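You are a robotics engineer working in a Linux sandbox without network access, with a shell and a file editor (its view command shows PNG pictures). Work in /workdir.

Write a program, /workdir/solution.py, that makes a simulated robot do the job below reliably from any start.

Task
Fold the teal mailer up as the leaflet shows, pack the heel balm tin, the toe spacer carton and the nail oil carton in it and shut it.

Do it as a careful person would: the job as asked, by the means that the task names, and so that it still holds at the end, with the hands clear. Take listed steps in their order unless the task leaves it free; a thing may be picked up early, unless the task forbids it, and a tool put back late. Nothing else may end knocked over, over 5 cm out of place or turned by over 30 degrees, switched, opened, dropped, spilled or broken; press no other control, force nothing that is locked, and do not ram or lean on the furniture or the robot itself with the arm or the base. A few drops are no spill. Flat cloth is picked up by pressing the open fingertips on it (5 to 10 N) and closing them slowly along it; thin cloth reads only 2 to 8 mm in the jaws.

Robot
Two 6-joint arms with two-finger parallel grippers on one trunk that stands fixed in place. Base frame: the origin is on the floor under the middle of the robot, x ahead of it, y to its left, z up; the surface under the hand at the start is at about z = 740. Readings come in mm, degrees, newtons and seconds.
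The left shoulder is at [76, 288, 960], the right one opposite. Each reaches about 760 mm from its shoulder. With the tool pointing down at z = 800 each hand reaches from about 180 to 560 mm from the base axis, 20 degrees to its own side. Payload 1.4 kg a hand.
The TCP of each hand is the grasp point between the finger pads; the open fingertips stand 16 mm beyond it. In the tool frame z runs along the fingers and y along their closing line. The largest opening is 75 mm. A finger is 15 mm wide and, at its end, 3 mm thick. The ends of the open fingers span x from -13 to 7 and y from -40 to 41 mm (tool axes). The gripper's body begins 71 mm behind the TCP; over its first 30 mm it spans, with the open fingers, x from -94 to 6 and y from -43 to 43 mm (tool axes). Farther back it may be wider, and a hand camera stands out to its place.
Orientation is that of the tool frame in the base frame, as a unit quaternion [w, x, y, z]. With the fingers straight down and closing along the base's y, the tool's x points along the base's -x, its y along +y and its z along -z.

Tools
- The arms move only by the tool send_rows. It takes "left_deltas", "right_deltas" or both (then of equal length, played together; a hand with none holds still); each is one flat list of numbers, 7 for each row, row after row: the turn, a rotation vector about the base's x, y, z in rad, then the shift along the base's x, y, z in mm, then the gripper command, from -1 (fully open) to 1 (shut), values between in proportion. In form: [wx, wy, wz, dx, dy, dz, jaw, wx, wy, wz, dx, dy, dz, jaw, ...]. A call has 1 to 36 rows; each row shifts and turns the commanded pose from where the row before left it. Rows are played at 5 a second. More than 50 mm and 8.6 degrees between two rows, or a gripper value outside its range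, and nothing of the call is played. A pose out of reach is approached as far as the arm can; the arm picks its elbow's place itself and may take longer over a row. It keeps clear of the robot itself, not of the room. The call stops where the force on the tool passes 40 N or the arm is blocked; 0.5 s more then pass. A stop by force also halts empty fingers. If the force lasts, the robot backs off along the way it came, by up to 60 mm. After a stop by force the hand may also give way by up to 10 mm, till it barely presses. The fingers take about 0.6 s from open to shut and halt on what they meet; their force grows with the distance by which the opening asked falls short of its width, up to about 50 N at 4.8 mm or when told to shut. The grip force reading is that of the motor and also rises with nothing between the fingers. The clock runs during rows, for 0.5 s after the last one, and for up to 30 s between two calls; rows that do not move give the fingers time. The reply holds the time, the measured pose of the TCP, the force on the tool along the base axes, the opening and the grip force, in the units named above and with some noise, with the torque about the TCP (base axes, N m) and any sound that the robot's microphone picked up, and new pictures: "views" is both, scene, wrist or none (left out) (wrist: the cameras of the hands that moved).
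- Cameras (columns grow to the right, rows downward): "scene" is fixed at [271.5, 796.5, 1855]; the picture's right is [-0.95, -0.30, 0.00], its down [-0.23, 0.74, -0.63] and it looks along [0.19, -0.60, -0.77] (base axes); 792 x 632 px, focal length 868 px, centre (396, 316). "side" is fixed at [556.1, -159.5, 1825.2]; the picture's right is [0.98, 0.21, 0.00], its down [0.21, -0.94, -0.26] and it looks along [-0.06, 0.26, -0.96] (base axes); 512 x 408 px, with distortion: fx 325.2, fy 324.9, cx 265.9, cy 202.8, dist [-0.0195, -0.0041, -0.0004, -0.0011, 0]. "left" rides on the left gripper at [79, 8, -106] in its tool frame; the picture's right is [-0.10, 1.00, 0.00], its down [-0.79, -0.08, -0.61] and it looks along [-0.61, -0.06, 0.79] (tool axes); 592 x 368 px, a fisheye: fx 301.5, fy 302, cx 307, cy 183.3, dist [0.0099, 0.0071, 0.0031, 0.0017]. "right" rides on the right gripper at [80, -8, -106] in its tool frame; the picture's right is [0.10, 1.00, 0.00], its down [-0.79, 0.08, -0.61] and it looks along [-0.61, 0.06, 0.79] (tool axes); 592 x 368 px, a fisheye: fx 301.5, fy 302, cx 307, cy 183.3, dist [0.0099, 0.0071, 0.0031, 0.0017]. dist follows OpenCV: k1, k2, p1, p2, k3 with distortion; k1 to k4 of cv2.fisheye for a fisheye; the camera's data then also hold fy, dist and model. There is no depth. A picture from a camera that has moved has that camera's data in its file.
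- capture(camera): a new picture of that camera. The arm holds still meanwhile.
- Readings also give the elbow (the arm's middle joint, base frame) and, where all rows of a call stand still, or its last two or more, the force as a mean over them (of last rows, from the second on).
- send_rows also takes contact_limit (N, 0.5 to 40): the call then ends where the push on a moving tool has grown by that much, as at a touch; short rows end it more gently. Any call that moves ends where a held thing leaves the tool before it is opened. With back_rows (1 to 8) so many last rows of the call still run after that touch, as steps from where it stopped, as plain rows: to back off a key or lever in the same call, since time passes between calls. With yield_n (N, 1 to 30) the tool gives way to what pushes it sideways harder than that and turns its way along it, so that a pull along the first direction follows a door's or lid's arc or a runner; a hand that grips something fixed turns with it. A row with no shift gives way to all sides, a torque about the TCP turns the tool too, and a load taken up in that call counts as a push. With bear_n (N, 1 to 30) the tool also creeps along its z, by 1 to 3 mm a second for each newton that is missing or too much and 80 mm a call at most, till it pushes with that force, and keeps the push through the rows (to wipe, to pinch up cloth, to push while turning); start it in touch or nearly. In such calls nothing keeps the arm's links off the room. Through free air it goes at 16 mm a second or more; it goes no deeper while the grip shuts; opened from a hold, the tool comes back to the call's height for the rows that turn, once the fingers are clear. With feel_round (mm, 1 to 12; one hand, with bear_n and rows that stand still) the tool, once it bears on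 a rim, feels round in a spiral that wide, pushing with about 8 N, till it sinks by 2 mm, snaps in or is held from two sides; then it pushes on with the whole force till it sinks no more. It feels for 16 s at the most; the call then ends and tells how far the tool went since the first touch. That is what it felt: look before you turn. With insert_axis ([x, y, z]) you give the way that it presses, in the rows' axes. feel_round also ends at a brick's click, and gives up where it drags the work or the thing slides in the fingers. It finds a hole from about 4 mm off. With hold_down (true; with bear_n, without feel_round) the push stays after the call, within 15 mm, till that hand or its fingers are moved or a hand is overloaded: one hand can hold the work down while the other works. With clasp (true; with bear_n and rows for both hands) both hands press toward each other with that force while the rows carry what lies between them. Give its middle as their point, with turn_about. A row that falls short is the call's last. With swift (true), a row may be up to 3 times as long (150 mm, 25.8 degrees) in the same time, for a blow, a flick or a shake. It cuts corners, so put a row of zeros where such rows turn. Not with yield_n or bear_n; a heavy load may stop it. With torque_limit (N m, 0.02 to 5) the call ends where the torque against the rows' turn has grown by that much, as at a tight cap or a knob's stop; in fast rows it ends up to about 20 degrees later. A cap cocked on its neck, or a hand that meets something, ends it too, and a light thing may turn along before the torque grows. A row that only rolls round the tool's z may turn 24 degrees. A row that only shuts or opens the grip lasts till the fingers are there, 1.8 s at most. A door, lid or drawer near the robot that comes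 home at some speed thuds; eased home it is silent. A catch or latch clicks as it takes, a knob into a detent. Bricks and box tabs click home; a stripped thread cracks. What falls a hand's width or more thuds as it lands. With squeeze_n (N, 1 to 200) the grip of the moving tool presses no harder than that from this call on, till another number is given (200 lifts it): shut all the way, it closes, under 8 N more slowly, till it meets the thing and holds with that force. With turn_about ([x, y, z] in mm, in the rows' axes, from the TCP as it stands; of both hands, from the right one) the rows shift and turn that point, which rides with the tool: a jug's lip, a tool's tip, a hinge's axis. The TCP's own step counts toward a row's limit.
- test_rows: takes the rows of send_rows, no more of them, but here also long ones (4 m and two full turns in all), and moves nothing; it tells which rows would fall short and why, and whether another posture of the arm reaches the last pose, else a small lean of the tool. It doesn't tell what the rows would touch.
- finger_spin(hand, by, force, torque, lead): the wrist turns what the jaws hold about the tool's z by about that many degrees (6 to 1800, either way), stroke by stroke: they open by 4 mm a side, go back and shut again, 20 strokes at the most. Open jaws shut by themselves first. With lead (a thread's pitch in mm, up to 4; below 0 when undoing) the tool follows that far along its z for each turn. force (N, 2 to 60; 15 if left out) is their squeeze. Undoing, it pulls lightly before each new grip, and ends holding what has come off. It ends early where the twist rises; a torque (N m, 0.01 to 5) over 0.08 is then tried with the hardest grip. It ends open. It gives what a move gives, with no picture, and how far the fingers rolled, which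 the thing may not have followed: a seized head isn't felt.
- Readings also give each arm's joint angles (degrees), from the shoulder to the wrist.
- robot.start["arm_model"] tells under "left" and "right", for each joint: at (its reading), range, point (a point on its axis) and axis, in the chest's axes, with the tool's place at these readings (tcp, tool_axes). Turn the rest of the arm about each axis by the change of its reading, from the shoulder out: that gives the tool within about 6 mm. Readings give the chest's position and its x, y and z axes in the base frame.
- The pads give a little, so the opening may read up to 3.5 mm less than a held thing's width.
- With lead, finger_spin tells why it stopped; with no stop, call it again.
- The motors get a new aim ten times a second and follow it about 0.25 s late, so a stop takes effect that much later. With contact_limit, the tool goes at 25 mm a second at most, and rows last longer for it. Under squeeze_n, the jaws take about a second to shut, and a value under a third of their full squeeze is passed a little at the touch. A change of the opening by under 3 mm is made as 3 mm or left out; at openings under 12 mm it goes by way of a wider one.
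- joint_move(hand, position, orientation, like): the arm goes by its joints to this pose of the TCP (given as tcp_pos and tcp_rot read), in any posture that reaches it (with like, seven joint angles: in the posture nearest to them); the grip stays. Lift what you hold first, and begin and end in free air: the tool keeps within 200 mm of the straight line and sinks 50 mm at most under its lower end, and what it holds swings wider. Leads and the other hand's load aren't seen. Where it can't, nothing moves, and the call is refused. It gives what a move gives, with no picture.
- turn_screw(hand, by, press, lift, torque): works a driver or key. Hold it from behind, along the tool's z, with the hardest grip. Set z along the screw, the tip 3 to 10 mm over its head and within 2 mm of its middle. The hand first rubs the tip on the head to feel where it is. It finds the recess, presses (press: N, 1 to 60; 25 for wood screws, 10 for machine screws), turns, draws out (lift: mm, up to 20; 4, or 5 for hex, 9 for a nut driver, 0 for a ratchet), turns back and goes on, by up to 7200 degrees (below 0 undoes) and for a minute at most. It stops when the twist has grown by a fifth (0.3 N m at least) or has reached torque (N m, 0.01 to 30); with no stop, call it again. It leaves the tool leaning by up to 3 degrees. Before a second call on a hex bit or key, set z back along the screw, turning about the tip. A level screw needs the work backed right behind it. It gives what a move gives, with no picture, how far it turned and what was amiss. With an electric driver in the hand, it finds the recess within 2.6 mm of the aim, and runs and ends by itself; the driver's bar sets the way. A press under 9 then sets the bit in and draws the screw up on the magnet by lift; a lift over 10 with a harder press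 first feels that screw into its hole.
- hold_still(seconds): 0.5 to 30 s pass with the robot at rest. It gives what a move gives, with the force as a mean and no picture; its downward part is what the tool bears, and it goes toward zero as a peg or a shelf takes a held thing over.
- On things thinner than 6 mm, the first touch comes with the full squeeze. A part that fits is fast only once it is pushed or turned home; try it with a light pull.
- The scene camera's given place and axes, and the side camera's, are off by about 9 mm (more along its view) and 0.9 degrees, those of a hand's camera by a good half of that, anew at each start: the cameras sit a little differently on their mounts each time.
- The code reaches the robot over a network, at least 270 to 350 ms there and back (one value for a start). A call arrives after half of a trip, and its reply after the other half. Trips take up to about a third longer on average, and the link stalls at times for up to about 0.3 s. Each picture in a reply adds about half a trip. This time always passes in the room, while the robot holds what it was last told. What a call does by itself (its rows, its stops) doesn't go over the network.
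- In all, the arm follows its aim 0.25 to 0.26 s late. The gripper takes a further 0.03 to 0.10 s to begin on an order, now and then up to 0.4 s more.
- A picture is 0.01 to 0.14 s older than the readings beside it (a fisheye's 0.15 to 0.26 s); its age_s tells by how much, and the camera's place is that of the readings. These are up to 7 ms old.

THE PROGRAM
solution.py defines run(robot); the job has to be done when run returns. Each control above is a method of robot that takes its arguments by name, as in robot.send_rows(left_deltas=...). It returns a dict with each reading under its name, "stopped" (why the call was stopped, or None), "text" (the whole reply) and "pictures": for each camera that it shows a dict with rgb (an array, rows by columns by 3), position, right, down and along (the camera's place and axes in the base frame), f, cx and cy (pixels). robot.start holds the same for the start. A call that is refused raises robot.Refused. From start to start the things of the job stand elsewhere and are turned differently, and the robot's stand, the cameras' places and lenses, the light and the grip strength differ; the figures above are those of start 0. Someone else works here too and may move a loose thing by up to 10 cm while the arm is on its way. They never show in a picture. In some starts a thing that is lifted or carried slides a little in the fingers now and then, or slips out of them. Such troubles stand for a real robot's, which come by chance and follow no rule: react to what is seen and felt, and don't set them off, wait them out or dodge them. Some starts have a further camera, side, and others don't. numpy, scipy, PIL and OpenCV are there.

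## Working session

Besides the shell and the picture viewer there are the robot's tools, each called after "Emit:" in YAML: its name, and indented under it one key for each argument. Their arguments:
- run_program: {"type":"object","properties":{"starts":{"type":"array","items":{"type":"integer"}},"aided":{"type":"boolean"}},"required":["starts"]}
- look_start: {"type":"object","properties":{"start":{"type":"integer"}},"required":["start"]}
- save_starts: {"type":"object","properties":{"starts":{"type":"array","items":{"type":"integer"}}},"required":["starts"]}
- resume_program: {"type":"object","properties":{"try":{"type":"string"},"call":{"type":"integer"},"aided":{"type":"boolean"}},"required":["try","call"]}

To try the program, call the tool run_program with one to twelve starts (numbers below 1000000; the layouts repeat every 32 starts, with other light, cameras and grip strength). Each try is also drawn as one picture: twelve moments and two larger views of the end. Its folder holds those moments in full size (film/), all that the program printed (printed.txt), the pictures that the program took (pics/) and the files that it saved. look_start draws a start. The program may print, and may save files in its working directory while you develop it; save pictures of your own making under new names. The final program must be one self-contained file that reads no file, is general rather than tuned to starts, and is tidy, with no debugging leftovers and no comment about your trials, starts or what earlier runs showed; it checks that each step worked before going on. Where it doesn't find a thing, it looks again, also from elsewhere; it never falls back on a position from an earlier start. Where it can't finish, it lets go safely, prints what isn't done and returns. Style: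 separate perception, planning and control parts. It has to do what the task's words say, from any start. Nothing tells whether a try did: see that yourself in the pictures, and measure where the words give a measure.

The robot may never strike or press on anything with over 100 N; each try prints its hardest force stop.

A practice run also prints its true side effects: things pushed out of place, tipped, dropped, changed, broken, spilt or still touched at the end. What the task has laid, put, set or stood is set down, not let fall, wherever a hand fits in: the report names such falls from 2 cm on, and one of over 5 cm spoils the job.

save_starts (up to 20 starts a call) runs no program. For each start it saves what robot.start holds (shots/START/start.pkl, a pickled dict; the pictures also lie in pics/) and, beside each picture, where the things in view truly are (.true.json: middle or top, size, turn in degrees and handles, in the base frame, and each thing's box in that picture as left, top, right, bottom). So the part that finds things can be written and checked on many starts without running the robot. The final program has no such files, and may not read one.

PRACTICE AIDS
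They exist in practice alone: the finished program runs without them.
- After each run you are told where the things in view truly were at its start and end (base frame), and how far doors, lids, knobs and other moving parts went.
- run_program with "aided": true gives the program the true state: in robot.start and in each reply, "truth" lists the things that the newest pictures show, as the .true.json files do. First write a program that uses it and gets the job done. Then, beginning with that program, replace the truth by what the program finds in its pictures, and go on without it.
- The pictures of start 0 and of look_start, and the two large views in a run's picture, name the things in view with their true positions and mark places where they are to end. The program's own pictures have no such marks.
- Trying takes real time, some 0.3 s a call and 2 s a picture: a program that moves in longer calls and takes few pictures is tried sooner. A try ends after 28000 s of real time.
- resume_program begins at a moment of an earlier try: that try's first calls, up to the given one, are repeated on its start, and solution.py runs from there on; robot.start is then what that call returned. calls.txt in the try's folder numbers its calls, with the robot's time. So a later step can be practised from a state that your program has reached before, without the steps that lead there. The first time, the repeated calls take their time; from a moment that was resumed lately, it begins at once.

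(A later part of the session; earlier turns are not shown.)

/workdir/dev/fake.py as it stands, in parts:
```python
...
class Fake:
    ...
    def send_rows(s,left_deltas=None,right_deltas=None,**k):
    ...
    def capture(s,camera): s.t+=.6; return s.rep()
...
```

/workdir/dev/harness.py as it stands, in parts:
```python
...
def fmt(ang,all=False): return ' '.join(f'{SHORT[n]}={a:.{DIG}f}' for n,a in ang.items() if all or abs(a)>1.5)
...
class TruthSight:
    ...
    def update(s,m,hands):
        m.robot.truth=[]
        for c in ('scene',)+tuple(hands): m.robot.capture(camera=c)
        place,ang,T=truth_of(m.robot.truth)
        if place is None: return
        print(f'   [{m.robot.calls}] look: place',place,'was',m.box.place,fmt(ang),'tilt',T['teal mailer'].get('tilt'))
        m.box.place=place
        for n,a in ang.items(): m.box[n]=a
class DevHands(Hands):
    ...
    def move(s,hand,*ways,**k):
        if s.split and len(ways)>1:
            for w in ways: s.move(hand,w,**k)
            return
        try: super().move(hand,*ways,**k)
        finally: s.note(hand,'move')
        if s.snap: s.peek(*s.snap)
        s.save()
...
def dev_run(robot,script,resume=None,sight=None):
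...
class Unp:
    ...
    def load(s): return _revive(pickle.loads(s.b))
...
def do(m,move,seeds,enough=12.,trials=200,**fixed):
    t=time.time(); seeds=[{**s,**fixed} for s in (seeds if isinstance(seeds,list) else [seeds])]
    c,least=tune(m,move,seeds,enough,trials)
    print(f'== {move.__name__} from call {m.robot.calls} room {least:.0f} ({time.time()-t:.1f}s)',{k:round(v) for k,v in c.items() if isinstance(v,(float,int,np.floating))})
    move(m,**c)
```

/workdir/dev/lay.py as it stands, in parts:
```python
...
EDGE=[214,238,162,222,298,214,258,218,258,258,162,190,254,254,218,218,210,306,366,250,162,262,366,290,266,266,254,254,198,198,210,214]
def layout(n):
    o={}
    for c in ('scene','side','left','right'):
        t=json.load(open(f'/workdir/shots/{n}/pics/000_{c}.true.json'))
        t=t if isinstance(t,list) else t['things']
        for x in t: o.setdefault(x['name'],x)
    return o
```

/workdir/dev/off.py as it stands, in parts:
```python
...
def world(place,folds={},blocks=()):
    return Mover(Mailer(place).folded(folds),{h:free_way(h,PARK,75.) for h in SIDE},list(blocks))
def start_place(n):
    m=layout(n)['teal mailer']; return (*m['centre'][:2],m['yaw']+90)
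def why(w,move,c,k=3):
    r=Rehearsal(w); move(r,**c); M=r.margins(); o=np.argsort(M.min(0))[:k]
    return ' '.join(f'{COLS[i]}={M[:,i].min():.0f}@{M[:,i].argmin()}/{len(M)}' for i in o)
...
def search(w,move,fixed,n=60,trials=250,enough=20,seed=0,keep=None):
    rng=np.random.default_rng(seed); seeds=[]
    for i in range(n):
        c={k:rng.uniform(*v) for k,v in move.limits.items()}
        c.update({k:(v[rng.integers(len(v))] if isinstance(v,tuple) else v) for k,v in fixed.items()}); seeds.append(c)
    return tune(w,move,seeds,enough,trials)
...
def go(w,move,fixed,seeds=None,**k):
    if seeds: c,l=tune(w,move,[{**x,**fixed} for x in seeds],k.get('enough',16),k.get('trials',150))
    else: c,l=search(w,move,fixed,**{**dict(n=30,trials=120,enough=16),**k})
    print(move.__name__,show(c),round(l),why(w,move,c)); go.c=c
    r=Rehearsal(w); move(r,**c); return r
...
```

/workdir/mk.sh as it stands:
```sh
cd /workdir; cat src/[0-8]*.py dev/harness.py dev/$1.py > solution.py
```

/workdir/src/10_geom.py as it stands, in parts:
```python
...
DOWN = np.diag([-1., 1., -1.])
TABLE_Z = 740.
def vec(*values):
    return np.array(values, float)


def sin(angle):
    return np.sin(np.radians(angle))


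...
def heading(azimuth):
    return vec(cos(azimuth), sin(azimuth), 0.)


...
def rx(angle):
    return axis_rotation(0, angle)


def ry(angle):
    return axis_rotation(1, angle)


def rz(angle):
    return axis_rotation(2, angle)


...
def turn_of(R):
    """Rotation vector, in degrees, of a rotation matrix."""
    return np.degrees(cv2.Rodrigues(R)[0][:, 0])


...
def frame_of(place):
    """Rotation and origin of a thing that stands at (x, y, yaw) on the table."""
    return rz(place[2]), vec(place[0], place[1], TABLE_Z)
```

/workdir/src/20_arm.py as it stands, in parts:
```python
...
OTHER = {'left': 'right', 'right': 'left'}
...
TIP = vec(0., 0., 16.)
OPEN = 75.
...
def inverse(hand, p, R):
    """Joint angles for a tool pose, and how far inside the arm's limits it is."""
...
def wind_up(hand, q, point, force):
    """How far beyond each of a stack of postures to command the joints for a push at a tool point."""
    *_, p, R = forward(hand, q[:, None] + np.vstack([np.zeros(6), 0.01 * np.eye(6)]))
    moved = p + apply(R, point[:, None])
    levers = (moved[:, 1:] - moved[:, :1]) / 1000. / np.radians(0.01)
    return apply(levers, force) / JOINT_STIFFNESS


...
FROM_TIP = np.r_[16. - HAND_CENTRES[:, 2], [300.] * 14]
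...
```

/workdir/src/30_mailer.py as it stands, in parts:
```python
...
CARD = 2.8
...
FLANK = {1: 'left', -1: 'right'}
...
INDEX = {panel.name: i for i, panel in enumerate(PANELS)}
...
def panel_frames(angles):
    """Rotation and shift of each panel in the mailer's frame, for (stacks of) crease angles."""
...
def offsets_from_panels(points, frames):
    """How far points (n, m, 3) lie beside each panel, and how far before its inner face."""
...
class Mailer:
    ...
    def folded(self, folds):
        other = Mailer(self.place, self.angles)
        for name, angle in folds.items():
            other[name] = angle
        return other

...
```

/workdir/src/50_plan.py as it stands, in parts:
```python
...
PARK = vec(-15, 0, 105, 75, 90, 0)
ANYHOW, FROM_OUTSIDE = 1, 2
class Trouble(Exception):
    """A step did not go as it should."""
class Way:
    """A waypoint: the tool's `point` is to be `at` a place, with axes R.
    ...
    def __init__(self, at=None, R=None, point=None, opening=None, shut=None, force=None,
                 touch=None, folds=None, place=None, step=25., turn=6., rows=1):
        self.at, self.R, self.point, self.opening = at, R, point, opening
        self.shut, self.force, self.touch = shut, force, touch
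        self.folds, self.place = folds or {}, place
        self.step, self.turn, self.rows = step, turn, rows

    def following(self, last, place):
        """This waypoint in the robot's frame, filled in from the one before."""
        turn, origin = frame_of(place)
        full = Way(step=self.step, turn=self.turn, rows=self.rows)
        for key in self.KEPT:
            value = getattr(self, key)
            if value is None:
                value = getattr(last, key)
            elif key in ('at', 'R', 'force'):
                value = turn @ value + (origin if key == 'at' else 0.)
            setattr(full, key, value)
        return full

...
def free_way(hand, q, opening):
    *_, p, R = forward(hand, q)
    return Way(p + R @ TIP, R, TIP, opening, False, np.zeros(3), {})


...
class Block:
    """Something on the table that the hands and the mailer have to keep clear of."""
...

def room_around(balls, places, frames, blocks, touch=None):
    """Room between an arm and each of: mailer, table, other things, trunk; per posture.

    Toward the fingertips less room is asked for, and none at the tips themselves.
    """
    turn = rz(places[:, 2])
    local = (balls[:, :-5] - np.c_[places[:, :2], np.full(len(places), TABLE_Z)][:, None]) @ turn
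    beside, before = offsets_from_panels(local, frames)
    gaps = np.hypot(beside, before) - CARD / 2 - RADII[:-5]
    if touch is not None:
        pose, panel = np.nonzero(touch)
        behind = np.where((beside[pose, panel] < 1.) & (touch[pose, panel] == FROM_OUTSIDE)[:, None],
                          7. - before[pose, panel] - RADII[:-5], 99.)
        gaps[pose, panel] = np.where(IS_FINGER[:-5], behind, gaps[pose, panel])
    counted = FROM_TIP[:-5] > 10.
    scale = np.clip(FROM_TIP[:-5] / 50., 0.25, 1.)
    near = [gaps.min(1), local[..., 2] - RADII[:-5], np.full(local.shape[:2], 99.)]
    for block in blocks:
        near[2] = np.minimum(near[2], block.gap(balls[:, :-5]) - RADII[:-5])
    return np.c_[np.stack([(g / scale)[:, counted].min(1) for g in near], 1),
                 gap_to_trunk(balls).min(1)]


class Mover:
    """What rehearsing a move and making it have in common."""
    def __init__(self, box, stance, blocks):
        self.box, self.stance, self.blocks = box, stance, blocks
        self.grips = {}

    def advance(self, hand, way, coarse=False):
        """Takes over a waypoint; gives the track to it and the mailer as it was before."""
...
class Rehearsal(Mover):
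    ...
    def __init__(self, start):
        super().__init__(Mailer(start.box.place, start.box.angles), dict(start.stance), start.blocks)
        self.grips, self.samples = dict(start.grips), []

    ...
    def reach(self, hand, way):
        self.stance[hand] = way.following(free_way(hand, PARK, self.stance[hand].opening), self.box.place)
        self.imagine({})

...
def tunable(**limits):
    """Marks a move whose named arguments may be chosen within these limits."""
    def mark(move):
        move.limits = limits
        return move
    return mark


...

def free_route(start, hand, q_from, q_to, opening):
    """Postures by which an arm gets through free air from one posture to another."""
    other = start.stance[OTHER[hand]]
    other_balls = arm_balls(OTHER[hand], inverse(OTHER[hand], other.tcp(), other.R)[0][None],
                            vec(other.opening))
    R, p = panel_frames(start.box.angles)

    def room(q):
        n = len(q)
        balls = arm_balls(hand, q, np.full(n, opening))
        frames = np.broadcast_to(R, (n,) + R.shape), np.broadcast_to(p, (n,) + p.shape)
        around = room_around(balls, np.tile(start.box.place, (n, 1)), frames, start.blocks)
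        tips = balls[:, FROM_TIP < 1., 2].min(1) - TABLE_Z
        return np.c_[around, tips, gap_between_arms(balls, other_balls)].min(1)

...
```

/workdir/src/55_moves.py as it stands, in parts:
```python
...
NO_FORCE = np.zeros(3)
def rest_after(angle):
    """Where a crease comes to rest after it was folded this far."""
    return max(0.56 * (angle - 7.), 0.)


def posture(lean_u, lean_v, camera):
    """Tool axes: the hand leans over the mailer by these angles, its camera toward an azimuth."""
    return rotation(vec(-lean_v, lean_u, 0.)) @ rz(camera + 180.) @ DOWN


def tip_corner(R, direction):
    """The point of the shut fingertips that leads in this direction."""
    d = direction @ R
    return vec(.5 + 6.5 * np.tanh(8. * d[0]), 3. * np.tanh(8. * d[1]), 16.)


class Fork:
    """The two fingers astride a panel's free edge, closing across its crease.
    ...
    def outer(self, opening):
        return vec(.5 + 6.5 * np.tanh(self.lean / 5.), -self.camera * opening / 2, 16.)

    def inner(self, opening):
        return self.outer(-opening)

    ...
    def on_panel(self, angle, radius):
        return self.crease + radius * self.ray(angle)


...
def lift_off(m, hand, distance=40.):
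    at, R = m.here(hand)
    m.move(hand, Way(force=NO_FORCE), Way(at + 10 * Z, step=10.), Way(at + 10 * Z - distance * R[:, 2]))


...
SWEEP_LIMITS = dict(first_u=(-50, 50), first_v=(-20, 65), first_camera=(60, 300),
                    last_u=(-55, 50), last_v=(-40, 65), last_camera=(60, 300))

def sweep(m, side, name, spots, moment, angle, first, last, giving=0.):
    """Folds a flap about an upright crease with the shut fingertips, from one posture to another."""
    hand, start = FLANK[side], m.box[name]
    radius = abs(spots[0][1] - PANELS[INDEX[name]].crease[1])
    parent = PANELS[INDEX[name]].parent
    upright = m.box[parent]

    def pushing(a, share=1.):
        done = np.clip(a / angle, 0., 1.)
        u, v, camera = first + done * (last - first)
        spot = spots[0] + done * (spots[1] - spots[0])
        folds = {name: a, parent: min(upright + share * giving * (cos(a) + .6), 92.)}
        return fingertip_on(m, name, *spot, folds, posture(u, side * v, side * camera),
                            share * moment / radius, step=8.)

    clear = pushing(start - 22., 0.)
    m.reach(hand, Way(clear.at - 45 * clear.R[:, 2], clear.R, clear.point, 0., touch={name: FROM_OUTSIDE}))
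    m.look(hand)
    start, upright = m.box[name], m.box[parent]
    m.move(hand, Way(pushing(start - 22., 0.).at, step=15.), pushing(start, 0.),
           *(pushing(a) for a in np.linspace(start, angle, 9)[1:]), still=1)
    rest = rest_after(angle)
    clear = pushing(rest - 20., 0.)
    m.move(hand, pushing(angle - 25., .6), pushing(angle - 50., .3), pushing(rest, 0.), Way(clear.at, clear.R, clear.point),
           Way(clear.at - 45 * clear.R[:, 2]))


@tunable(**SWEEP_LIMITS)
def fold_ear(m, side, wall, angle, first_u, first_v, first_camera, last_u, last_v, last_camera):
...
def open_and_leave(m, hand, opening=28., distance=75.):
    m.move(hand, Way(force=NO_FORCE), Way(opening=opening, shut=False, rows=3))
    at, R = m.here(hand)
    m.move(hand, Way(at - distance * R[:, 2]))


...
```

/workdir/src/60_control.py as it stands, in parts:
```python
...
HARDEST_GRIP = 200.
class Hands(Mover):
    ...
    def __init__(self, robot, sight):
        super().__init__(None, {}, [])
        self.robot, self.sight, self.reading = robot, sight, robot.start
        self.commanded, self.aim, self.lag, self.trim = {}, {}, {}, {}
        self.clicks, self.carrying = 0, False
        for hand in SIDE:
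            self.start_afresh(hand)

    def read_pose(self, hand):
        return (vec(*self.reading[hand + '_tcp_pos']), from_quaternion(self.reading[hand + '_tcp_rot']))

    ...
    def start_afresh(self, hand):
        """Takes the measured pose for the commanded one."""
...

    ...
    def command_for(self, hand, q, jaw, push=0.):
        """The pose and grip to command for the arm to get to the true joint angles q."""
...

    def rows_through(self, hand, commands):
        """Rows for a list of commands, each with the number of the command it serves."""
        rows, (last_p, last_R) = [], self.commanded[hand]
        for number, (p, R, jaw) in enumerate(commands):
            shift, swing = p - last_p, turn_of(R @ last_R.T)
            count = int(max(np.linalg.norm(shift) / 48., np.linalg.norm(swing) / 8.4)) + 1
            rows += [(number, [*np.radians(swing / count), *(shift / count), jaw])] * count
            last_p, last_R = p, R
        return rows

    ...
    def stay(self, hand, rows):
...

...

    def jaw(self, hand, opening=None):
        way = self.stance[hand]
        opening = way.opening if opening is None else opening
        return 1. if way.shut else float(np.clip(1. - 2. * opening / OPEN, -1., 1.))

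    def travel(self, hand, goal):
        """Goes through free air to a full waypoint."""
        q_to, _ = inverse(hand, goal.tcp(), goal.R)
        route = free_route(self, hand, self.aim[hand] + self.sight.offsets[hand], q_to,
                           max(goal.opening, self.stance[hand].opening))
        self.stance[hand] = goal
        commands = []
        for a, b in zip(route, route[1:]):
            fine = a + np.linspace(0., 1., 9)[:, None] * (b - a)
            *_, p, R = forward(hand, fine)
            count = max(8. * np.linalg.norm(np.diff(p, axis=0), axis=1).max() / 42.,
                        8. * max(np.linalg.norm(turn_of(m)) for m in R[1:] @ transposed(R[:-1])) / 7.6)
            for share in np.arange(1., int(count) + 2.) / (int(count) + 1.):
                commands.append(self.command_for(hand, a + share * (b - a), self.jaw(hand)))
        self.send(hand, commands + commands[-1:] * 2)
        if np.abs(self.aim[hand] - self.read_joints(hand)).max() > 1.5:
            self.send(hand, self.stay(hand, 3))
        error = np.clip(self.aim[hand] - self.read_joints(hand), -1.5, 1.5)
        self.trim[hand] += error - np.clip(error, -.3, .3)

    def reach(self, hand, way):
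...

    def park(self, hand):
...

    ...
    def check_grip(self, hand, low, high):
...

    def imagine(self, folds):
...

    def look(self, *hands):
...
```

```bash
cd /workdir && cat dev/lay.py && cat > /tmp/a.py <<'E'
exec(open('/workdir/dev/off.py').read())
for n in range(32):
    L=layout(n); s=f'{n:2d} edge {EDGE[n]:3.0f} box {np.array(start_place(n)).round()} '
    for k in ('heel balm tin','toe spacer carton','nail oil carton'):
        if k not in L: s+=' | -'; continue
        t=L[k]; d=np.array(t['centre'][:2])-(60,-300); az=np.degrees(np.arctan2(d[1],d[0]))
        s+=f" | ({t['centre'][0]:.0f},{t['centre'][1]:.0f}) r{np.hypot(*d):.0f} off{(t['yaw']-az+90)%180-90:.0f}"
    print(s)
print(L['toe spacer carton'])
E
python3 /tmp/a.py
```

```text
import json,numpy as np
EDGE=[214,238,162,222,298,214,258,218,258,258,162,190,254,254,218,218,210,306,366,250,162,262,366,290,266,266,254,254,198,198,210,214]
def layout(n):
    o={}
    for c in ('scene','side','left','right'):
        t=json.load(open(f'/workdir/shots/{n}/pics/000_{c}.true.json'))
        t=t if isinstance(t,list) else t['things']
        for x in t: o.setdefault(x['name'],x)
    return o
 0 edge 214 box [357.  34.  14.]  | (579,-226) r524 off-56 | (524,-285) r464 off-45 | (473,-340) r415 off-32
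 1 edge 238 box [471. 233.  12.]  | (454,-249) r397 off1 | (435,-170) r397 off-5 | (418,-97) r412 off-11
 2 edge 162 box [306. 136.  15.]  | (518,-147) r483 off77 | (438,-162) r402 off81 | (364,-176) r328 off84
 3 edge 222 box [405. 256. -37.]  | (262,-85) r295 off33 | (342,-93) r350 off49 | (417,-100) r409 off61
 4 edge 298 box [448. 195. -15.]  | (447,-228) r394 off-65 | (507,-174) r464 off-65 | (564,-125) r534 off-63
 5 edge 214 box [393. 211.  12.]  | (478,-283) r418 off31 | (428,-219) r377 off26 | (382,-160) r351 off20
 6 edge 258 box [470. 353.  16.]  | (423,-137) r398 off-87 | (492,-94) r479 off-83 | (556,-55) r553 off-79
 7 edge 218 box [374. 121. -14.]  | (421,-224) r369 off15 | (464,-293) r404 off31 | (504,-356) r448 off44
 8 edge 258 box [355. 279.   1.]  | (345,-125) r334 off72 | (421,-98) r414 off81 | (492,-73) r488 off87
 9 edge 258 box [471.  69.  33.]  | (597,-354) r540 off65 | (524,-320) r464 off67 | (456,-287) r396 off68
10 edge 162 box [372. 156. -13.]  | (511,-99) r494 off-50 | (482,-175) r440 off-37 | (456,-245) r400 off-24
11 edge 190 box [403.  -1.  35.]  | (325,-248) r270 off-4 | (342,-327) r283 off17 | (358,-401) r315 off36
12 edge 254 box [432.  80. -20.]  | (512,-217) r460 off-12 | (516,-298) r456 off3 | (520,-373) r466 off17
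13 edge 254 box [446.  69. -18.]  | (354,-211) r307 off-25 | (351,-292) r291 off-4 | (347,-367) r295 off16
14 edge 218 box [333. 173. -14.]  | (294,-322) r235 off-10 | (307,-242) r254 off-22 | (320,-168) r292 off-31
15 edge 218 box [435. 121. -25.]  | (565,-183) r518 off-85 | (490,-215) r438 off-78 | (421,-244) r365 off-71
16 edge 210 box [390. 177.   4.]  | (477,-246) r420 off41 | (412,-197) r367 off37 | (352,-152) r327 off31
17 edge 306 box [461. 253. -36.]  | (540,-80) r528 off88 | (468,-118) r447 off-86 | (402,-153) r372 off-80
18 edge 366 box [464. 138.  -2.]  | (558,-162) r517 off-25 | (551,-243) r494 off-12 | (545,-317) r485 off2
19 edge 250 box [448. 123.   3.]  | (401,-197) r356 off8 | (442,-267) r383 off25 | (479,-332) r420 off39
20 edge 162 box [365. -18. -33.]  | (386,-335) r328 off88 | (306,-332) r248 off-85 | (231,-328) r173 off-78
21 edge 262 box [465. 249.  24.]  | (559,-85) r543 off75 | (480,-104) r463 off79 | (407,-121) r390 off82
22 edge 366 box [457. 189.   1.]  | (759,-187) r708 off56 | (683,-160) r639 off58 | (612,-135) r576 off59
23 edge 290 box [405.  69.   1.]  | (460,-300) r400 off-63 | (529,-258) r471 off-63 | (593,-218) r539 off-62
24 edge 266 box [436. 176.  14.]  | (658,-270) r599 off63 | (582,-244) r525 off65 | (511,-220) r458 off66
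25 edge 266 box [460.  90.  15.]  | (347,-311) r287 off-2 | (346,-230) r294 off-13 | (345,-155) r320 off-21
26 edge 254 box [391. 235.   5.]  | (248,-282) r189 off-75 | (321,-247) r266 off-75 | (389,-215) r340 off-73
27 edge 254 box [397. 178. -11.]  | (495,-274) r436 off55 | (422,-238) r367 off53 | (355,-204) r310 off50
28 edge 198 box [421. 283.  -2.]  | (287,-172) r261 off71 | (365,-150) r340 off80 | (437,-130) r414 off87
29 edge 198 box [374. 233.  14.]  | (444,-214) r394 off50 | (369,-183) r330 off47 | (300,-155) r280 off42
30 edge 210 box [438. 176. -18.]  | (495,-271) r436 off77 | (415,-266) r357 off82 | (340,-261) r283 off84
31 edge 214 box [404. 186. -29.]  | (450,-305) r390 off16 | (421,-229) r368 off10 | (395,-159) r363 off3
{'name': 'toe spacer carton', 'centre': [421.0, -229.0, 756.0], 'size': [76.0, 42.0, 17.0], 'yaw': 21.0, 'tilt': 0, 'foot_top_z': [748.0, 765.0], 'box': [481, 273, 532, 307]}
```

```bash
cd /workdir && python3 - <<'E'
def sub(f,a,b):
    s=open(f).read(); assert s.count(a)==1,(f,a,s.count(a)); open(f,'w').write(s.replace(a,b))
s=open('src/60_control.py').read()
a=s.index('    def rows_through('); b=s.index('    def jaw(')
s=s[:a]+'''    def rows_through(self, commands):
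        """Rows for each hand's list of commands, and the number of the command that each row serves."""
        rows, numbers, last = {hand: [] for hand in commands}, [], dict(self.commanded)
        for number, poses in enumerate(zip(*commands.values())):
            steps = {}
            for hand, (p, R, jaw) in zip(commands, poses):
                steps[hand] = turn_of(R @ last[hand][1].T), p - last[hand][0], jaw
                last[hand] = p, R
            count = 1 + int(max(max(np.linalg.norm(swing) / 8.4, np.linalg.norm(shift) / 48.)
                                for swing, shift, _ in steps.values()))
            numbers += [number] * count
            for hand, (swing, shift, jaw) in steps.items():
                rows[hand] += [[*np.radians(swing / count), *(shift / count), jaw]] * count
        return rows, numbers

    def send(self, commands, **options):
        """Plays commands.  Card that slides out of the fingers is no reason to break off."""
        (rows, numbers), first, slips = self.rows_through(commands), 0, 0
        while first < len(numbers):
            deltas = {hand + '_deltas': np.ravel(rows[hand][first:first + 36]).tolist() for hand in rows}
            self.reading = self.robot.send_rows(**deltas, views='none', **options)
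            text, stopped = self.reading['text'], self.reading['stopped']
            self.clicks += text.count('click')
            if stopped and 'left the tool' in text and not self.carrying and slips < 4:
                row = min(first + int(re.search(r'row (\\d+)', text).group(1)), len(numbers))
                commands = {hand: rest[numbers[row - 1]:] for hand, rest in commands.items()}
                self.commanded.update({hand: self.read_pose(hand) for hand in commands})
                (rows, numbers), first, slips = self.rows_through(commands), 0, slips + 1
            elif stopped or any(float(mm) > 12. for mm in re.findall(r'short by ([\\d.]+) mm', text)):
                for hand in commands:
                    self.start_afresh(hand)
                raise Trouble(f"the {' and '.join(commands)} arm was stopped: {stopped or 'out of reach'}")
            else:
                first += 36
        self.commanded.update({hand: done[-1][:2] for hand, done in commands.items()})

    def move(self, hand, *ways, still=0, squeeze=None, brace=0.):
        """With brace, the other hand meets that share of the level push as it comes."""
        commands, forces = {hand: []}, []
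        for way in ways:
            track, _ = self.advance(hand, way)
            postures, _ = inverse(hand, track.p, track.R)
            pushes = wind_up(hand, postures, track.point, track.force)
            commands[hand] += [self.command_for(hand, q, self.jaw(hand, opening), push)
                               for q, push, opening in zip(postures, pushes, track.opening)]
            forces += list(track.force)
        if brace:
            other = OTHER[hand]
            way, q = self.stance[other], self.aim[other] + self.sight.offsets[other]
            pushes = wind_up(other, q[None], way.point[None], way.force - brace * np.array(forces) * (X + Y))
            commands[other] = [self.command_for(other, q, self.jaw(other), push) for push in pushes]
        self.send({h: c + c[-1:] * still for h, c in commands.items()},
                  **({'squeeze_n': squeeze} if squeeze else {}))

'''+s[b:]
s=s.replace("self.send(hand, commands + commands[-1:] * 2)","self.send({hand: commands + commands[-1:] * 2})").replace("self.send(hand, self.stay(hand, 3))","self.send({hand: commands[-1:] * 3})")
s=s.replace("""                           max(goal.opening, self.stance[hand].opening))""","""                           max(goal.opening, self.stance[hand].opening), 45. * self.carrying)""")
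open('src/60_control.py','w').write(s)

sub('src/50_plan.py',"touch=None, folds=None, place=None, step=25.","touch=None, folds=None, place=None, frame=None, step=25.")
sub('src/50_plan.py',"self.folds, self.place = folds or {}, place","self.folds, self.place, self.frame = folds or {}, place, frame")
sub('src/50_plan.py',"        turn, origin = frame_of(place)\n        full","        turn, origin = frame_of(place if self.frame is None else self.frame)\n        full")
sub('src/50_plan.py',"def free_route(start, hand, q_from, q_to, opening):","def free_route(start, hand, q_from, q_to, opening, bulk):")
sub('src/50_plan.py',"""        tips = balls[:, FROM_TIP < 1., 2].min(1) - TABLE_Z
        return np.c_[around, tips,""","""        tips = balls[:, FROM_TIP < 1.]
        turn, origin = frame_of(start.box.place)
        beside = np.hypot(*offsets_from_panels((tips - origin) @ turn, frames)).min((1, 2)) - bulk
        return np.c_[around, tips[..., 2].min(1) - TABLE_Z - bulk, beside,""")
sub('src/50_plan.py',"        self.grips = {}\n","        self.grips, self.carrying = {}, False\n")
sub('src/60_control.py',"self.clicks, self.carrying = 0, False","self.clicks = 0")
sub('src/50_plan.py',"dict(start.stance), start.blocks)","dict(start.stance), list(start.blocks))")
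sub('src/55_moves.py',"def sweep(m, side, name, spots, moment, angle, first, last, giving=0.):","def sweep(m, side, name, spots, moment, angle, first, last, giving=0., brace=0.):")
sub('src/55_moves.py',"np.linspace(start, angle, 9)[1:]), still=1)","np.linspace(start, angle, 9)[1:]), still=1, brace=brace)")
sub('src/55_moves.py',"           Way(clear.at - 45 * clear.R[:, 2]))\n\n\n@tunable(**SWEEP","           Way(clear.at - 45 * clear.R[:, 2]), brace=brace)\n\n\n@tunable(**SWEEP")
open('src/56_moves2.py','w').write('''

def to_robot(m, u, v, yaw):
    """A place in the mailer's frame, given in the robot's."""
    turn, origin = frame_of(m.box.place)
    return vec(*(origin + turn @ vec(u, v, 0.))[:2], m.box.place[2] + yaw)


@tunable(lean=(-15, 45), tilt=(-9, 9), skew=(-8, 8), u=(-12, 10), shift=(-6, 6), swing=(-15, 15),
         end_lean=(-12, 12), end_tilt=(-18, 18))
def pack(m, item, v, flip, facing, lean, tilt, skew, u, shift, swing, end_lean, end_tilt):
    """Takes an item by its sides and sets it down on the base.

    `flip` is the camera's azimuth in the item's frame, `facing` that in the mailer's.
    """
    def axes(azimuth, lean, tilt):
        return rz(azimuth) @ rx(tilt) @ ry(lean) @ rz(180.) @ DOWN

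    def grip(height, **more):
        lowest = height + .5 * width * abs(sin(tilt))
        return Way(lowest * Z, axes(flip + skew, lean, tilt), vec(7. * np.tanh(lean / 5.), 0., 16.),
                   frame=item.place, **more)

    width = 2 * item.half[1]
    wide = min(width + 30., OPEN)
    m.reach('right', grip(item.top + 45., opening=wide))
    m.look('right')
    m.move('right', grip(item.top + 12.), grip(item.bottom + 2., step=6.), Way(force=-3 * Z), still=1)
    m.move('right', Way(opening=width + 12., rows=2), Way(opening=width, shut=True), still=6, squeeze=item.squeeze)
    m.check_grip('right', width - 6., width + 5.)
    m.carrying = True
    m.move('right', Way(force=NO_FORCE), grip(item.bottom + 20., step=8.), grip(item.top + 45.))
    R = axes(facing + swing, lean + end_lean, tilt + end_tilt)
    spot = vec(u, v + shift, CARD + .5 * width * abs(sin(tilt + end_tilt)))
    m.reach('right', Way(spot + 95 * Z, R, grip(0.).point, shut=True))
    m.look('right')
    m.check_grip('right', width - 6., width + 5.)
    m.move('right', Way(spot + 85 * Z), Way(spot + 25 * Z, step=15.), Way(spot + 2 * Z, step=6.),
           Way(force=-3 * Z), still=1)
    m.carrying = False
    m.move('right', Way(force=-Z, opening=width + 8., shut=False, rows=3),
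           Way(spot + 25 * Z, force=NO_FORCE, step=8.), Way(spot + 95 * Z))


def clamping(m, name, spot, approach, camera, folds, **more):
    """The waypoint with a finger on each face of a panel, both pointing to an azimuth of the flat blank."""
    R, p = (part[INDEX[name]] for part in panel_frames(m.box.folded(folds).angles))
    y, z = camera * R[:, 2], R @ heading(approach)
    return Way(R @ vec(*spot, 0.) + p, np.c_[np.cross(y, z), y, z], TIP, folds=folds, **more)


def hold_tuck(m, side, camera, lean, along):
    """Clamps the upright tuck; gives the function for the waypoints that move it."""
    def holding(folds, **more):
        return clamping(m, 'tuck', (274., side * along), 180. + side * lean, side * camera, folds, **more)

    hand, grip = FLANK[side], holding({})
    m.reach(hand, Way(grip.at - 62 * grip.R[:, 2], grip.R, TIP, 50., touch={'tuck': ANYHOW, 'lid': ANYHOW}))
    m.look(hand)
    grip = holding({})
    m.move(hand, Way(grip.at - 50 * grip.R[:, 2], grip.R), Way(grip.at, step=12.), Way(opening=4., rows=4),
           Way(shut=True), still=2, squeeze=HARDEST_GRIP)
    m.check_grip(hand, .3, 9.)
    m.move(hand, holding({'lid': 0., 'tuck': 0.}, force=-6 * Z))
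    return holding


@tunable(lean=(0, 65), along=(25, 68), **SWEEP_LIMITS)
def fold_wing(m, side, camera, lean, along, first_u, first_v, first_camera, last_u, last_v, last_camera):
    """One hand holds the lid by its tuck, the other folds a wing so far over that it stays square."""
    hold_tuck(m, -side, camera, lean, along)
    spot = 196., side * 133.
    sweep(m, side, FLANK[side] + ' wing', vec(spot, spot), 170., 172., vec(first_u, first_v, first_camera),
          vec(last_u, last_v, last_camera), brace=.5)
    m.park(FLANK[side])
    open_and_leave(m, FLANK[-side], 40., 62.)
    m.park(FLANK[-side])


@tunable(lean=(-20, 60), along=(-30, 50), lid=(-22, -8))
def fold_tuck(m, side, camera, lean, along, lid, angle):
    """Turns the clamped tuck over while bearing down on the mailer through the lid."""
    hand, holding = FLANK[side], hold_tuck(m, side, camera, lean, along)
    m.move(hand, *(holding({'tuck': a, 'lid': lid * min(a / 30., 1.)}, force=-10 * Z)
                   for a in np.linspace(0., angle, 9)), still=2)
    rest = rest_after(angle)
    m.move(hand, *(holding({'tuck': a, 'lid': lid * (a - rest) / (angle - rest)}, force=-8 * Z)
                   for a in np.linspace(angle, rest, 5)[1:]))
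    open_and_leave(m, hand, 40., 62.)


def crease_moment(angle, rest):
    """What it takes, in N mm, to hold the lid's or the tuck's crease at an angle."""
    return 25. + 3.9 * (angle - max(rest, rest_after(angle)))


@tunable(lean=(-15, 35), along=(-45, 45), first_tilt=(5, 40), stop_u=(-10, 25), stop_v=(0, 50), stop_camera=(40, 200))
def shut_lid(m, side, camera, lean, along, first_tilt, stop_u, stop_v, stop_camera):
    """One finger leads the tuck into the mailer, which the other hand stops; the second presses the lid home."""
    hand, other = FLANK[side], FLANK[-side]
    fork, wide, rest = Fork('front', camera, lean, 0.), 34., m.box['tuck']

    def leading(lid, tuck, tilt, share=1.):
        folds = {'lid': lid, 'tuck': tuck}
        box = m.box.folded(folds)
        spot, normal = box.on_panel('tuck', 276., along)
        arms = [spot - box.on_panel('lid', u, along)[0] for u in (124.7, 244.)]
        fx, fz = np.linalg.solve([(arm[2], -arm[0]) for arm in arms],
                                 [-crease_moment(lid, 0.), -crease_moment(tuck, rest)])
        return Way(spot - CARD / 2 * normal, fork.axes(tilt), fork.outer(wide), wide, folds=folds,
                   force=share * vec(fx, 0., fz), step=10.)

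    def pressing(lid, tuck, tilt, opening, force):
        folds = {'lid': lid, 'tuck': tuck}
        spot, normal = m.box.folded(folds).on_panel('lid', 224., along)
        return Way(spot - CARD / 2 * normal, fork.axes(tilt), fork.inner(opening), opening, folds=folds,
                   force=force * normal, step=6.)

    first = leading(m.box['lid'], rest, first_tilt, 0.)
    m.reach(hand, Way(first.at + 35 * Z, first.R, first.point, wide, touch={'tuck': ANYHOW, 'lid': ANYHOW}))
    m.look(hand)
    lid, rest = m.box['lid'], m.box['tuck']
    m.move(hand, leading(lid, rest, first_tilt, 0.), leading(lid + 8., rest + 12., first_tilt),
           leading(25., rest + 20., (first_tilt + 40.) / 2), leading(46., rest + 26., 40.))
    R = posture(stop_u, -side * stop_v, -side * stop_camera)

    def stop():
        return m.box.on_panel('back', 110., along)[0] + CARD / 2 * X

    m.reach(other, Way(stop() + 25 * X + 30 * Z, R, tip_corner(R, -X), 0., touch={'back': FROM_OUTSIDE}))
    m.look(other)
    m.move(other, Way(stop() + 20 * X), Way(stop() + 2 * X, step=6.))
    m.move(hand, leading(53., 102., 50.), leading(57., 118., 56.), brace=1.)
    m.move(hand, leading(64., 120., 57.), leading(70., 114., 55.), brace=1.)
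    m.move(hand, pressing(74., 104., 35., wide, 3.), pressing(80., 98., 20., 45., 4.), brace=1.)
    m.move(other, Way(stop() + 25 * X + 30 * Z))
    m.move(hand, pressing(90., 90., 12., 48., 5.), Way(force=-14 * Z), still=3)
    lift_off(m, hand)
''')
sub('src/50_plan.py','''def room_around(''','''class Item(Block):
    """One of the things to be packed; its long side lies along its yaw."""

    def __init__(self, name, half, height, squeeze):
        super().__init__((0., 0., 0.), half, height)
        self.name, self.height, self.squeeze = name, height, squeeze

    @property
    def bottom(self):
        return self.top - self.height


def room_around(''')
sub('src/50_plan.py',"""        self.stance[hand] = way.following(free_way(hand, PARK, self.stance[hand].opening), self.box.place)
        self.imagine({})""","""        self.stance[hand] = way.following(free_way(hand, PARK, self.stance[hand].opening), self.box.place)
        self.imagine({})""")
E
cat > /tmp/a.py <<'E'
exec(open('/workdir/dev/off.py').read())
UP={'front':90,'back':90,**{f'{f} {p}':90 for f in('left','right') for p in('front ear','back ear','outer','top','inner')}}
def item(n,name):
    t=layout(n)[name]; it=Item(name,np.array(t['size'][:2])/2,t['size'][2],8.); it.place=vec(*t['centre'][:2],t['yaw']); it.top=25.; return it
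w=world((400,85,4),UP)
for name,v,facing,flips in(('toe spacer carton',-5,180,(0,180)),('nail oil carton',50,180,(0,180)),('heel balm tin',-56,-90,(0,45,90,135,180,225,270,315))):
    go(w,pack,dict(item=item(0,name),v=v,facing=facing,flip=flips),n=60,enough=14)
for s in(1,-1):
    w=go(w,fold_wing,dict(side=s,camera=(1,-1)),n=100,trials=250)
for s in(1,-1): w2=go(w,fold_tuck,dict(side=s,camera=(1,-1),angle=115),n=60)
w2.park('left'); w2.park('right')
for s in(1,-1): go(w2,shut_lid,dict(side=s,camera=(1,-1)),n=60)
E
time python3 /tmp/a.py | sed 's/item=<[^>]*>, //'
```

```text
pack dict(lean=42, tilt=2, skew=-2, u=-6, shift=1, swing=-2, end_lean=-8, end_tilt=-1, v=-5, facing=180, flip=0) 13 Rbox=13@17/22 Lik=26@0/22 Rtab=34@3/22
pack dict(lean=45, tilt=0, skew=0, u=0, shift=-6, swing=1, end_lean=-8, end_tilt=-3, v=50, facing=180, flip=0) 12 Rbox=12@17/22 Rtab=26@3/22 Lik=26@0/22
pack dict(lean=9, tilt=5, skew=7, u=-3, shift=-2, swing=1, end_lean=9, end_tilt=-5, v=-56, facing=-90, flip=135) 6 Rbox=6@17/22 Rik=20@0/22 Lik=26@0/22
fold_wing dict(lean=54, along=52, first_u=3, first_v=33, first_camera=220, last_u=-53, last_v=-15, last_camera=249, side=1, camera=-1) 19 Lik=19@7/30 Lbox=20@12/30 Rbox=35@3/30
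fold_wing dict(lean=48, along=53, first_u=-1, first_v=46, first_camera=144, last_u=-53, last_v=27, last_camera=257, side=-1, camera=1) 18 Rbox=18@10/33 Rik=19@18/33 Lbox=28@29/33
fold_tuck dict(lean=59, along=46, lid=-22, side=1, camera=1, angle=115) -7 Lbox=-7@15/25 Lik=-6@15/25 Rik=26@0/25
fold_tuck dict(lean=50, along=-17, lid=-22, side=-1, camera=-1, angle=115) 12 Rik=12@15/25 Rbox=22@15/25 Lik=26@0/25
shut_lid dict(lean=11, along=-38, first_tilt=29, stop_u=3, stop_v=50, stop_camera=163, side=1, camera=1) 6 Rbox=6@17/27 Rik=13@8/27 arms=18@21/27
shut_lid dict(lean=22, along=22, first_tilt=40, stop_u=13, stop_v=48, stop_camera=159, side=-1, camera=-1) 14 Lbox=14@18/27 Lik=19@8/27 Rtrunk=21@15/27
real	0m49.333s
user	0m46.872s
sys	0m2.285s
```

```bash
cd /workdir && cat > dev/t1.py <<'E'
DIG=0
def item(name,half,h,sq,place):
    it=Item(name,half,h,sq); it.place=vec(*place); it.top=8.+h; return it
def items(m):
    m.robot.truth=[]; m.robot.capture(camera='scene'); m.robot.capture(camera='right')
    print('   items',[(t['name'][:4],t['centre'],t['yaw'],t['tilt']) for t in {t['name']:t for t in m.robot.truth}.values() if t['name'].endswith(('tin','carton'))])
def script(m):
    m.verbose=True
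    do(m,pack,dict(lean=38, tilt=0, skew=0, u=-6, shift=1, swing=0, end_lean=-4, end_tilt=0),enough=10,item=item('toe',(38,21),17,8,(524,-285,137)),v=-5,facing=180,flip=0); items(m)
    m.verbose=False
    do(m,pack,dict(lean=40, tilt=0, skew=0, u=0, shift=-3, swing=0, end_lean=-4, end_tilt=-6),enough=10,item=item('nail',(42,15),18,8,(473,-340,142)),v=50,facing=180,flip=0); items(m)
    do(m,pack,dict(lean=9, tilt=0, skew=7, u=-3, shift=-2, swing=1, end_lean=9, end_tilt=-3),enough=5,item=item('tin',(25,25),17,10,(579,-226,132)),v=-56,facing=-90,flip=135); items(m)
    m.park('right'); m.look('right')
    m.verbose=True; m.snap=('scene','left','right'); m.watch=('lid','tuck','left wing','right wing')
    do(m,fold_wing,dict(lean=54, along=52, first_u=3, first_v=33, first_camera=220, last_u=-53, last_v=-15, last_camera=249, side=1, camera=-1))
    do(m,fold_wing,dict(lean=48, along=53, first_u=-1, first_v=46, first_camera=144, last_u=-53, last_v=27, last_camera=257, side=-1, camera=1))
    do(m,fold_tuck,dict(lean=50, along=-17, lid=-22, side=-1, camera=-1, angle=115),enough=8)
    m.park('right'); m.look('right')
    do(m,shut_lid,dict(lean=22, along=22, first_tilt=40, stop_u=13, stop_v=48, stop_camera=159, side=-1, camera=-1),enough=10)
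    m.park('left'); m.park('right'); m.look('left','right')
def run(robot): dev_run(robot,script,('036',294))
E
sed -i 's/        if s.snap: s.peek(\*s.snap)/        if s.snap: s.peek(*s.snap)/; s/print(f.     \[{s.robot.calls}\] true.,place,fmt(ang)/print(f"     [{s.robot.calls}] true",place,fmt({n:a for n,a in ang.items() if n in getattr(s,"watch",ang)},True)/' dev/harness.py; grep -n '\] true' dev/harness.py; sh mk.sh t1 && python3 dev/fake.py 0 | grep -v "true None\|move\|travel" | cut -c1-200
```

```text
69:        print(f"     [{s.robot.calls}] true",place,fmt({n:a for n,a in ang.items() if n in getattr(s,"watch",ang)},True),'tilt',T.get('teal mailer',{}).get('tilt'),'| plan',fmt({n:s.box[n] for n in getattr(s,'watch',())},True))
== pack from call 294 room -12 (1.2s) {'lean': 38, 'tilt': 0, 'skew': 0, 'u': -7, 'shift': 0, 'swing': 0, 'end_lean': -4, 'end_tilt': 2, 'v': -5, 'facing': 180, 'flip': 0}
   items []
== pack from call 308 room -12 (1.0s) {'lean': 41, 'tilt': 1, 'skew': -2, 'u': -1, 'shift': -5, 'swing': 1, 'end_lean': -4, 'end_tilt': -4, 'v': 50, 'facing': 180, 'flip': 0}
   items []
== pack from call 321 room -12 (1.2s) {'lean': 9, 'tilt': 5, 'skew': 8, 'u': -3, 'shift': 0, 'swing': -6, 'end_lean': 11, 'end_tilt': -3, 'v': -56, 'facing': -90, 'flip': 135}
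   items []
== fold_wing from call 337 room 20 (0.0s) {'lean': 54, 'along': 52, 'first_u': 3, 'first_v': 33, 'first_camera': 220, 'last_u': -53, 'last_v': -15, 'last_camera': 249, 'side': 1, 'camera': -1}
== fold_wing from call 369 room 18 (0.0s) {'lean': 48, 'along': 53, 'first_u': -1, 'first_v': 46, 'first_camera': 144, 'last_u': -53, 'last_v': 27, 'last_camera': 257, 'side': -1, 'camera': 1}
== fold_tuck from call 401 room 12 (0.0s) {'lean': 50, 'along': -17, 'lid': -22, 'side': -1, 'camera': -1, 'angle': 115}
== shut_lid from call 431 room 14 (0.0s) {'lean': 22, 'along': 22, 'first_tilt': 40, 'stop_u': 13, 'stop_v': 48, 'stop_camera': 159, 'side': -1, 'camera': -1}
calls 474 time 264.94999999999953
```

```bash
cd /workdir && cat > /tmp/a.py <<'E'
exec(open('/workdir/dev/off.py').read())
exec(open('/workdir/dev/harness.py').read())
marks=pickle.load(open('/workdir/runs/036_start0/marks.pkl','rb'))
d=Unp(marks[294]).load()
w=Mover(d['box'],d['stance'],d['blocks']); w.grips=d['grips']
print(w.box.place,fmt({n:w.box[n] for n in INDEX}),[ (b.place,b.half,b.top) for b in w.blocks])
it=Item('toe',(38,21),17,8); it.place=vec(524,-285,137); it.top=25
print(why(w,pack,dict(lean=38, tilt=0, skew=0, u=-6, shift=1, swing=0, end_lean=-4, end_tilt=0,item=it,v=-5,facing=180,flip=0)))
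E
python3 /tmp/a.py
```

```text
[400.5  85.1   4.4] fr=89 ba=90 LFE=90 LBE=90 LO=90 LT=82 LI=97 RFE=90 RBE=90 RO=90 RT=79 RI=101 [(array([ 524., -285.,  227.]), array([120.,  65.]), 26)]
Rblk=-12@3/22 Rbox=14@15/22 Lik=26@0/22
```

```bash
cd /workdir && python3 - <<'E'
def sub(f,a,b):
    s=open(f).read(); assert s.count(a)==1,(f,a,s.count(a)); open(f,'w').write(s.replace(a,b))
sub('src/56_moves2.py',"    width = 2 * item.half[1]\n","    m.blocks = [block for block in m.blocks if block is not item]\n    width = 2 * item.half[1]\n")
sub('src/56_moves2.py',"Way(spot + 95 * Z))\n","Way(spot + 95 * Z))\n    m.blocks.append(Block(to_robot(m, *spot[:2], facing + swing - skew), item.half, CARD + item.height))\n")
s=open('dev/t1.py').read()
s=s.replace("item=item('toe',(38,21),17,8,(524,-285,137))","item=I[0]").replace("item=item('nail',(42,15),18,8,(473,-340,142))","item=I[1]").replace("item=item('tin',(25,25),17,10,(579,-226,132))","item=I[2]")
s=s.replace("def script(m):\n","def script(m):\n    I=[item('toe',(38,21),17,8,(524,-285,137)),item('nail',(42,15),18,8,(473,-340,142)),item('tin',(25,25),17,10,(579,-226,132))]\n    m.blocks[0].top=8.; m.blocks+=I\n")
s=s.replace("    m.park('right'); m.look('right')\n    m.verbose=True","    m.park('right'); m.look('right'); del m.blocks[1:]\n    m.verbose=True")
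open('dev/t1.py','w').write(s)
E
sh mk.sh t1 && python3 dev/fake.py 0 | grep -v "true None\|move\|travel" | cut -c1-200
```

```text
== pack from call 294 room -0 (1.4s) {'lean': 39, 'tilt': 0, 'skew': -1, 'u': -6, 'shift': 1, 'swing': -1, 'end_lean': -5, 'end_tilt': 0, 'v': -5, 'facing': 180, 'flip': 0}
   items []
== pack from call 308 room -0 (1.1s) {'lean': 43, 'tilt': 0, 'skew': 3, 'u': 5, 'shift': -4, 'swing': 3, 'end_lean': -3, 'end_tilt': 2, 'v': 50, 'facing': 180, 'flip': 0}
   items []
== pack from call 321 room 5 (0.4s) {'lean': 17, 'tilt': 3, 'skew': 2, 'u': 5, 'shift': -3, 'swing': 2, 'end_lean': 2, 'end_tilt': 5, 'v': -56, 'facing': -90, 'flip': 135}
   items []
== fold_wing from call 337 room 20 (0.0s) {'lean': 54, 'along': 52, 'first_u': 3, 'first_v': 33, 'first_camera': 220, 'last_u': -53, 'last_v': -15, 'last_camera': 249, 'side': 1, 'camera': -1}
== fold_wing from call 369 room 18 (0.0s) {'lean': 48, 'along': 53, 'first_u': -1, 'first_v': 46, 'first_camera': 144, 'last_u': -53, 'last_v': 27, 'last_camera': 257, 'side': -1, 'camera': 1}
== fold_tuck from call 401 room 12 (0.0s) {'lean': 50, 'along': -17, 'lid': -22, 'side': -1, 'camera': -1, 'angle': 115}
== shut_lid from call 431 room 14 (0.0s) {'lean': 22, 'along': 22, 'first_tilt': 40, 'stop_u': 13, 'stop_v': 48, 'stop_camera': 159, 'side': -1, 'camera': -1}
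calls 474 time 264.5499999999995
```

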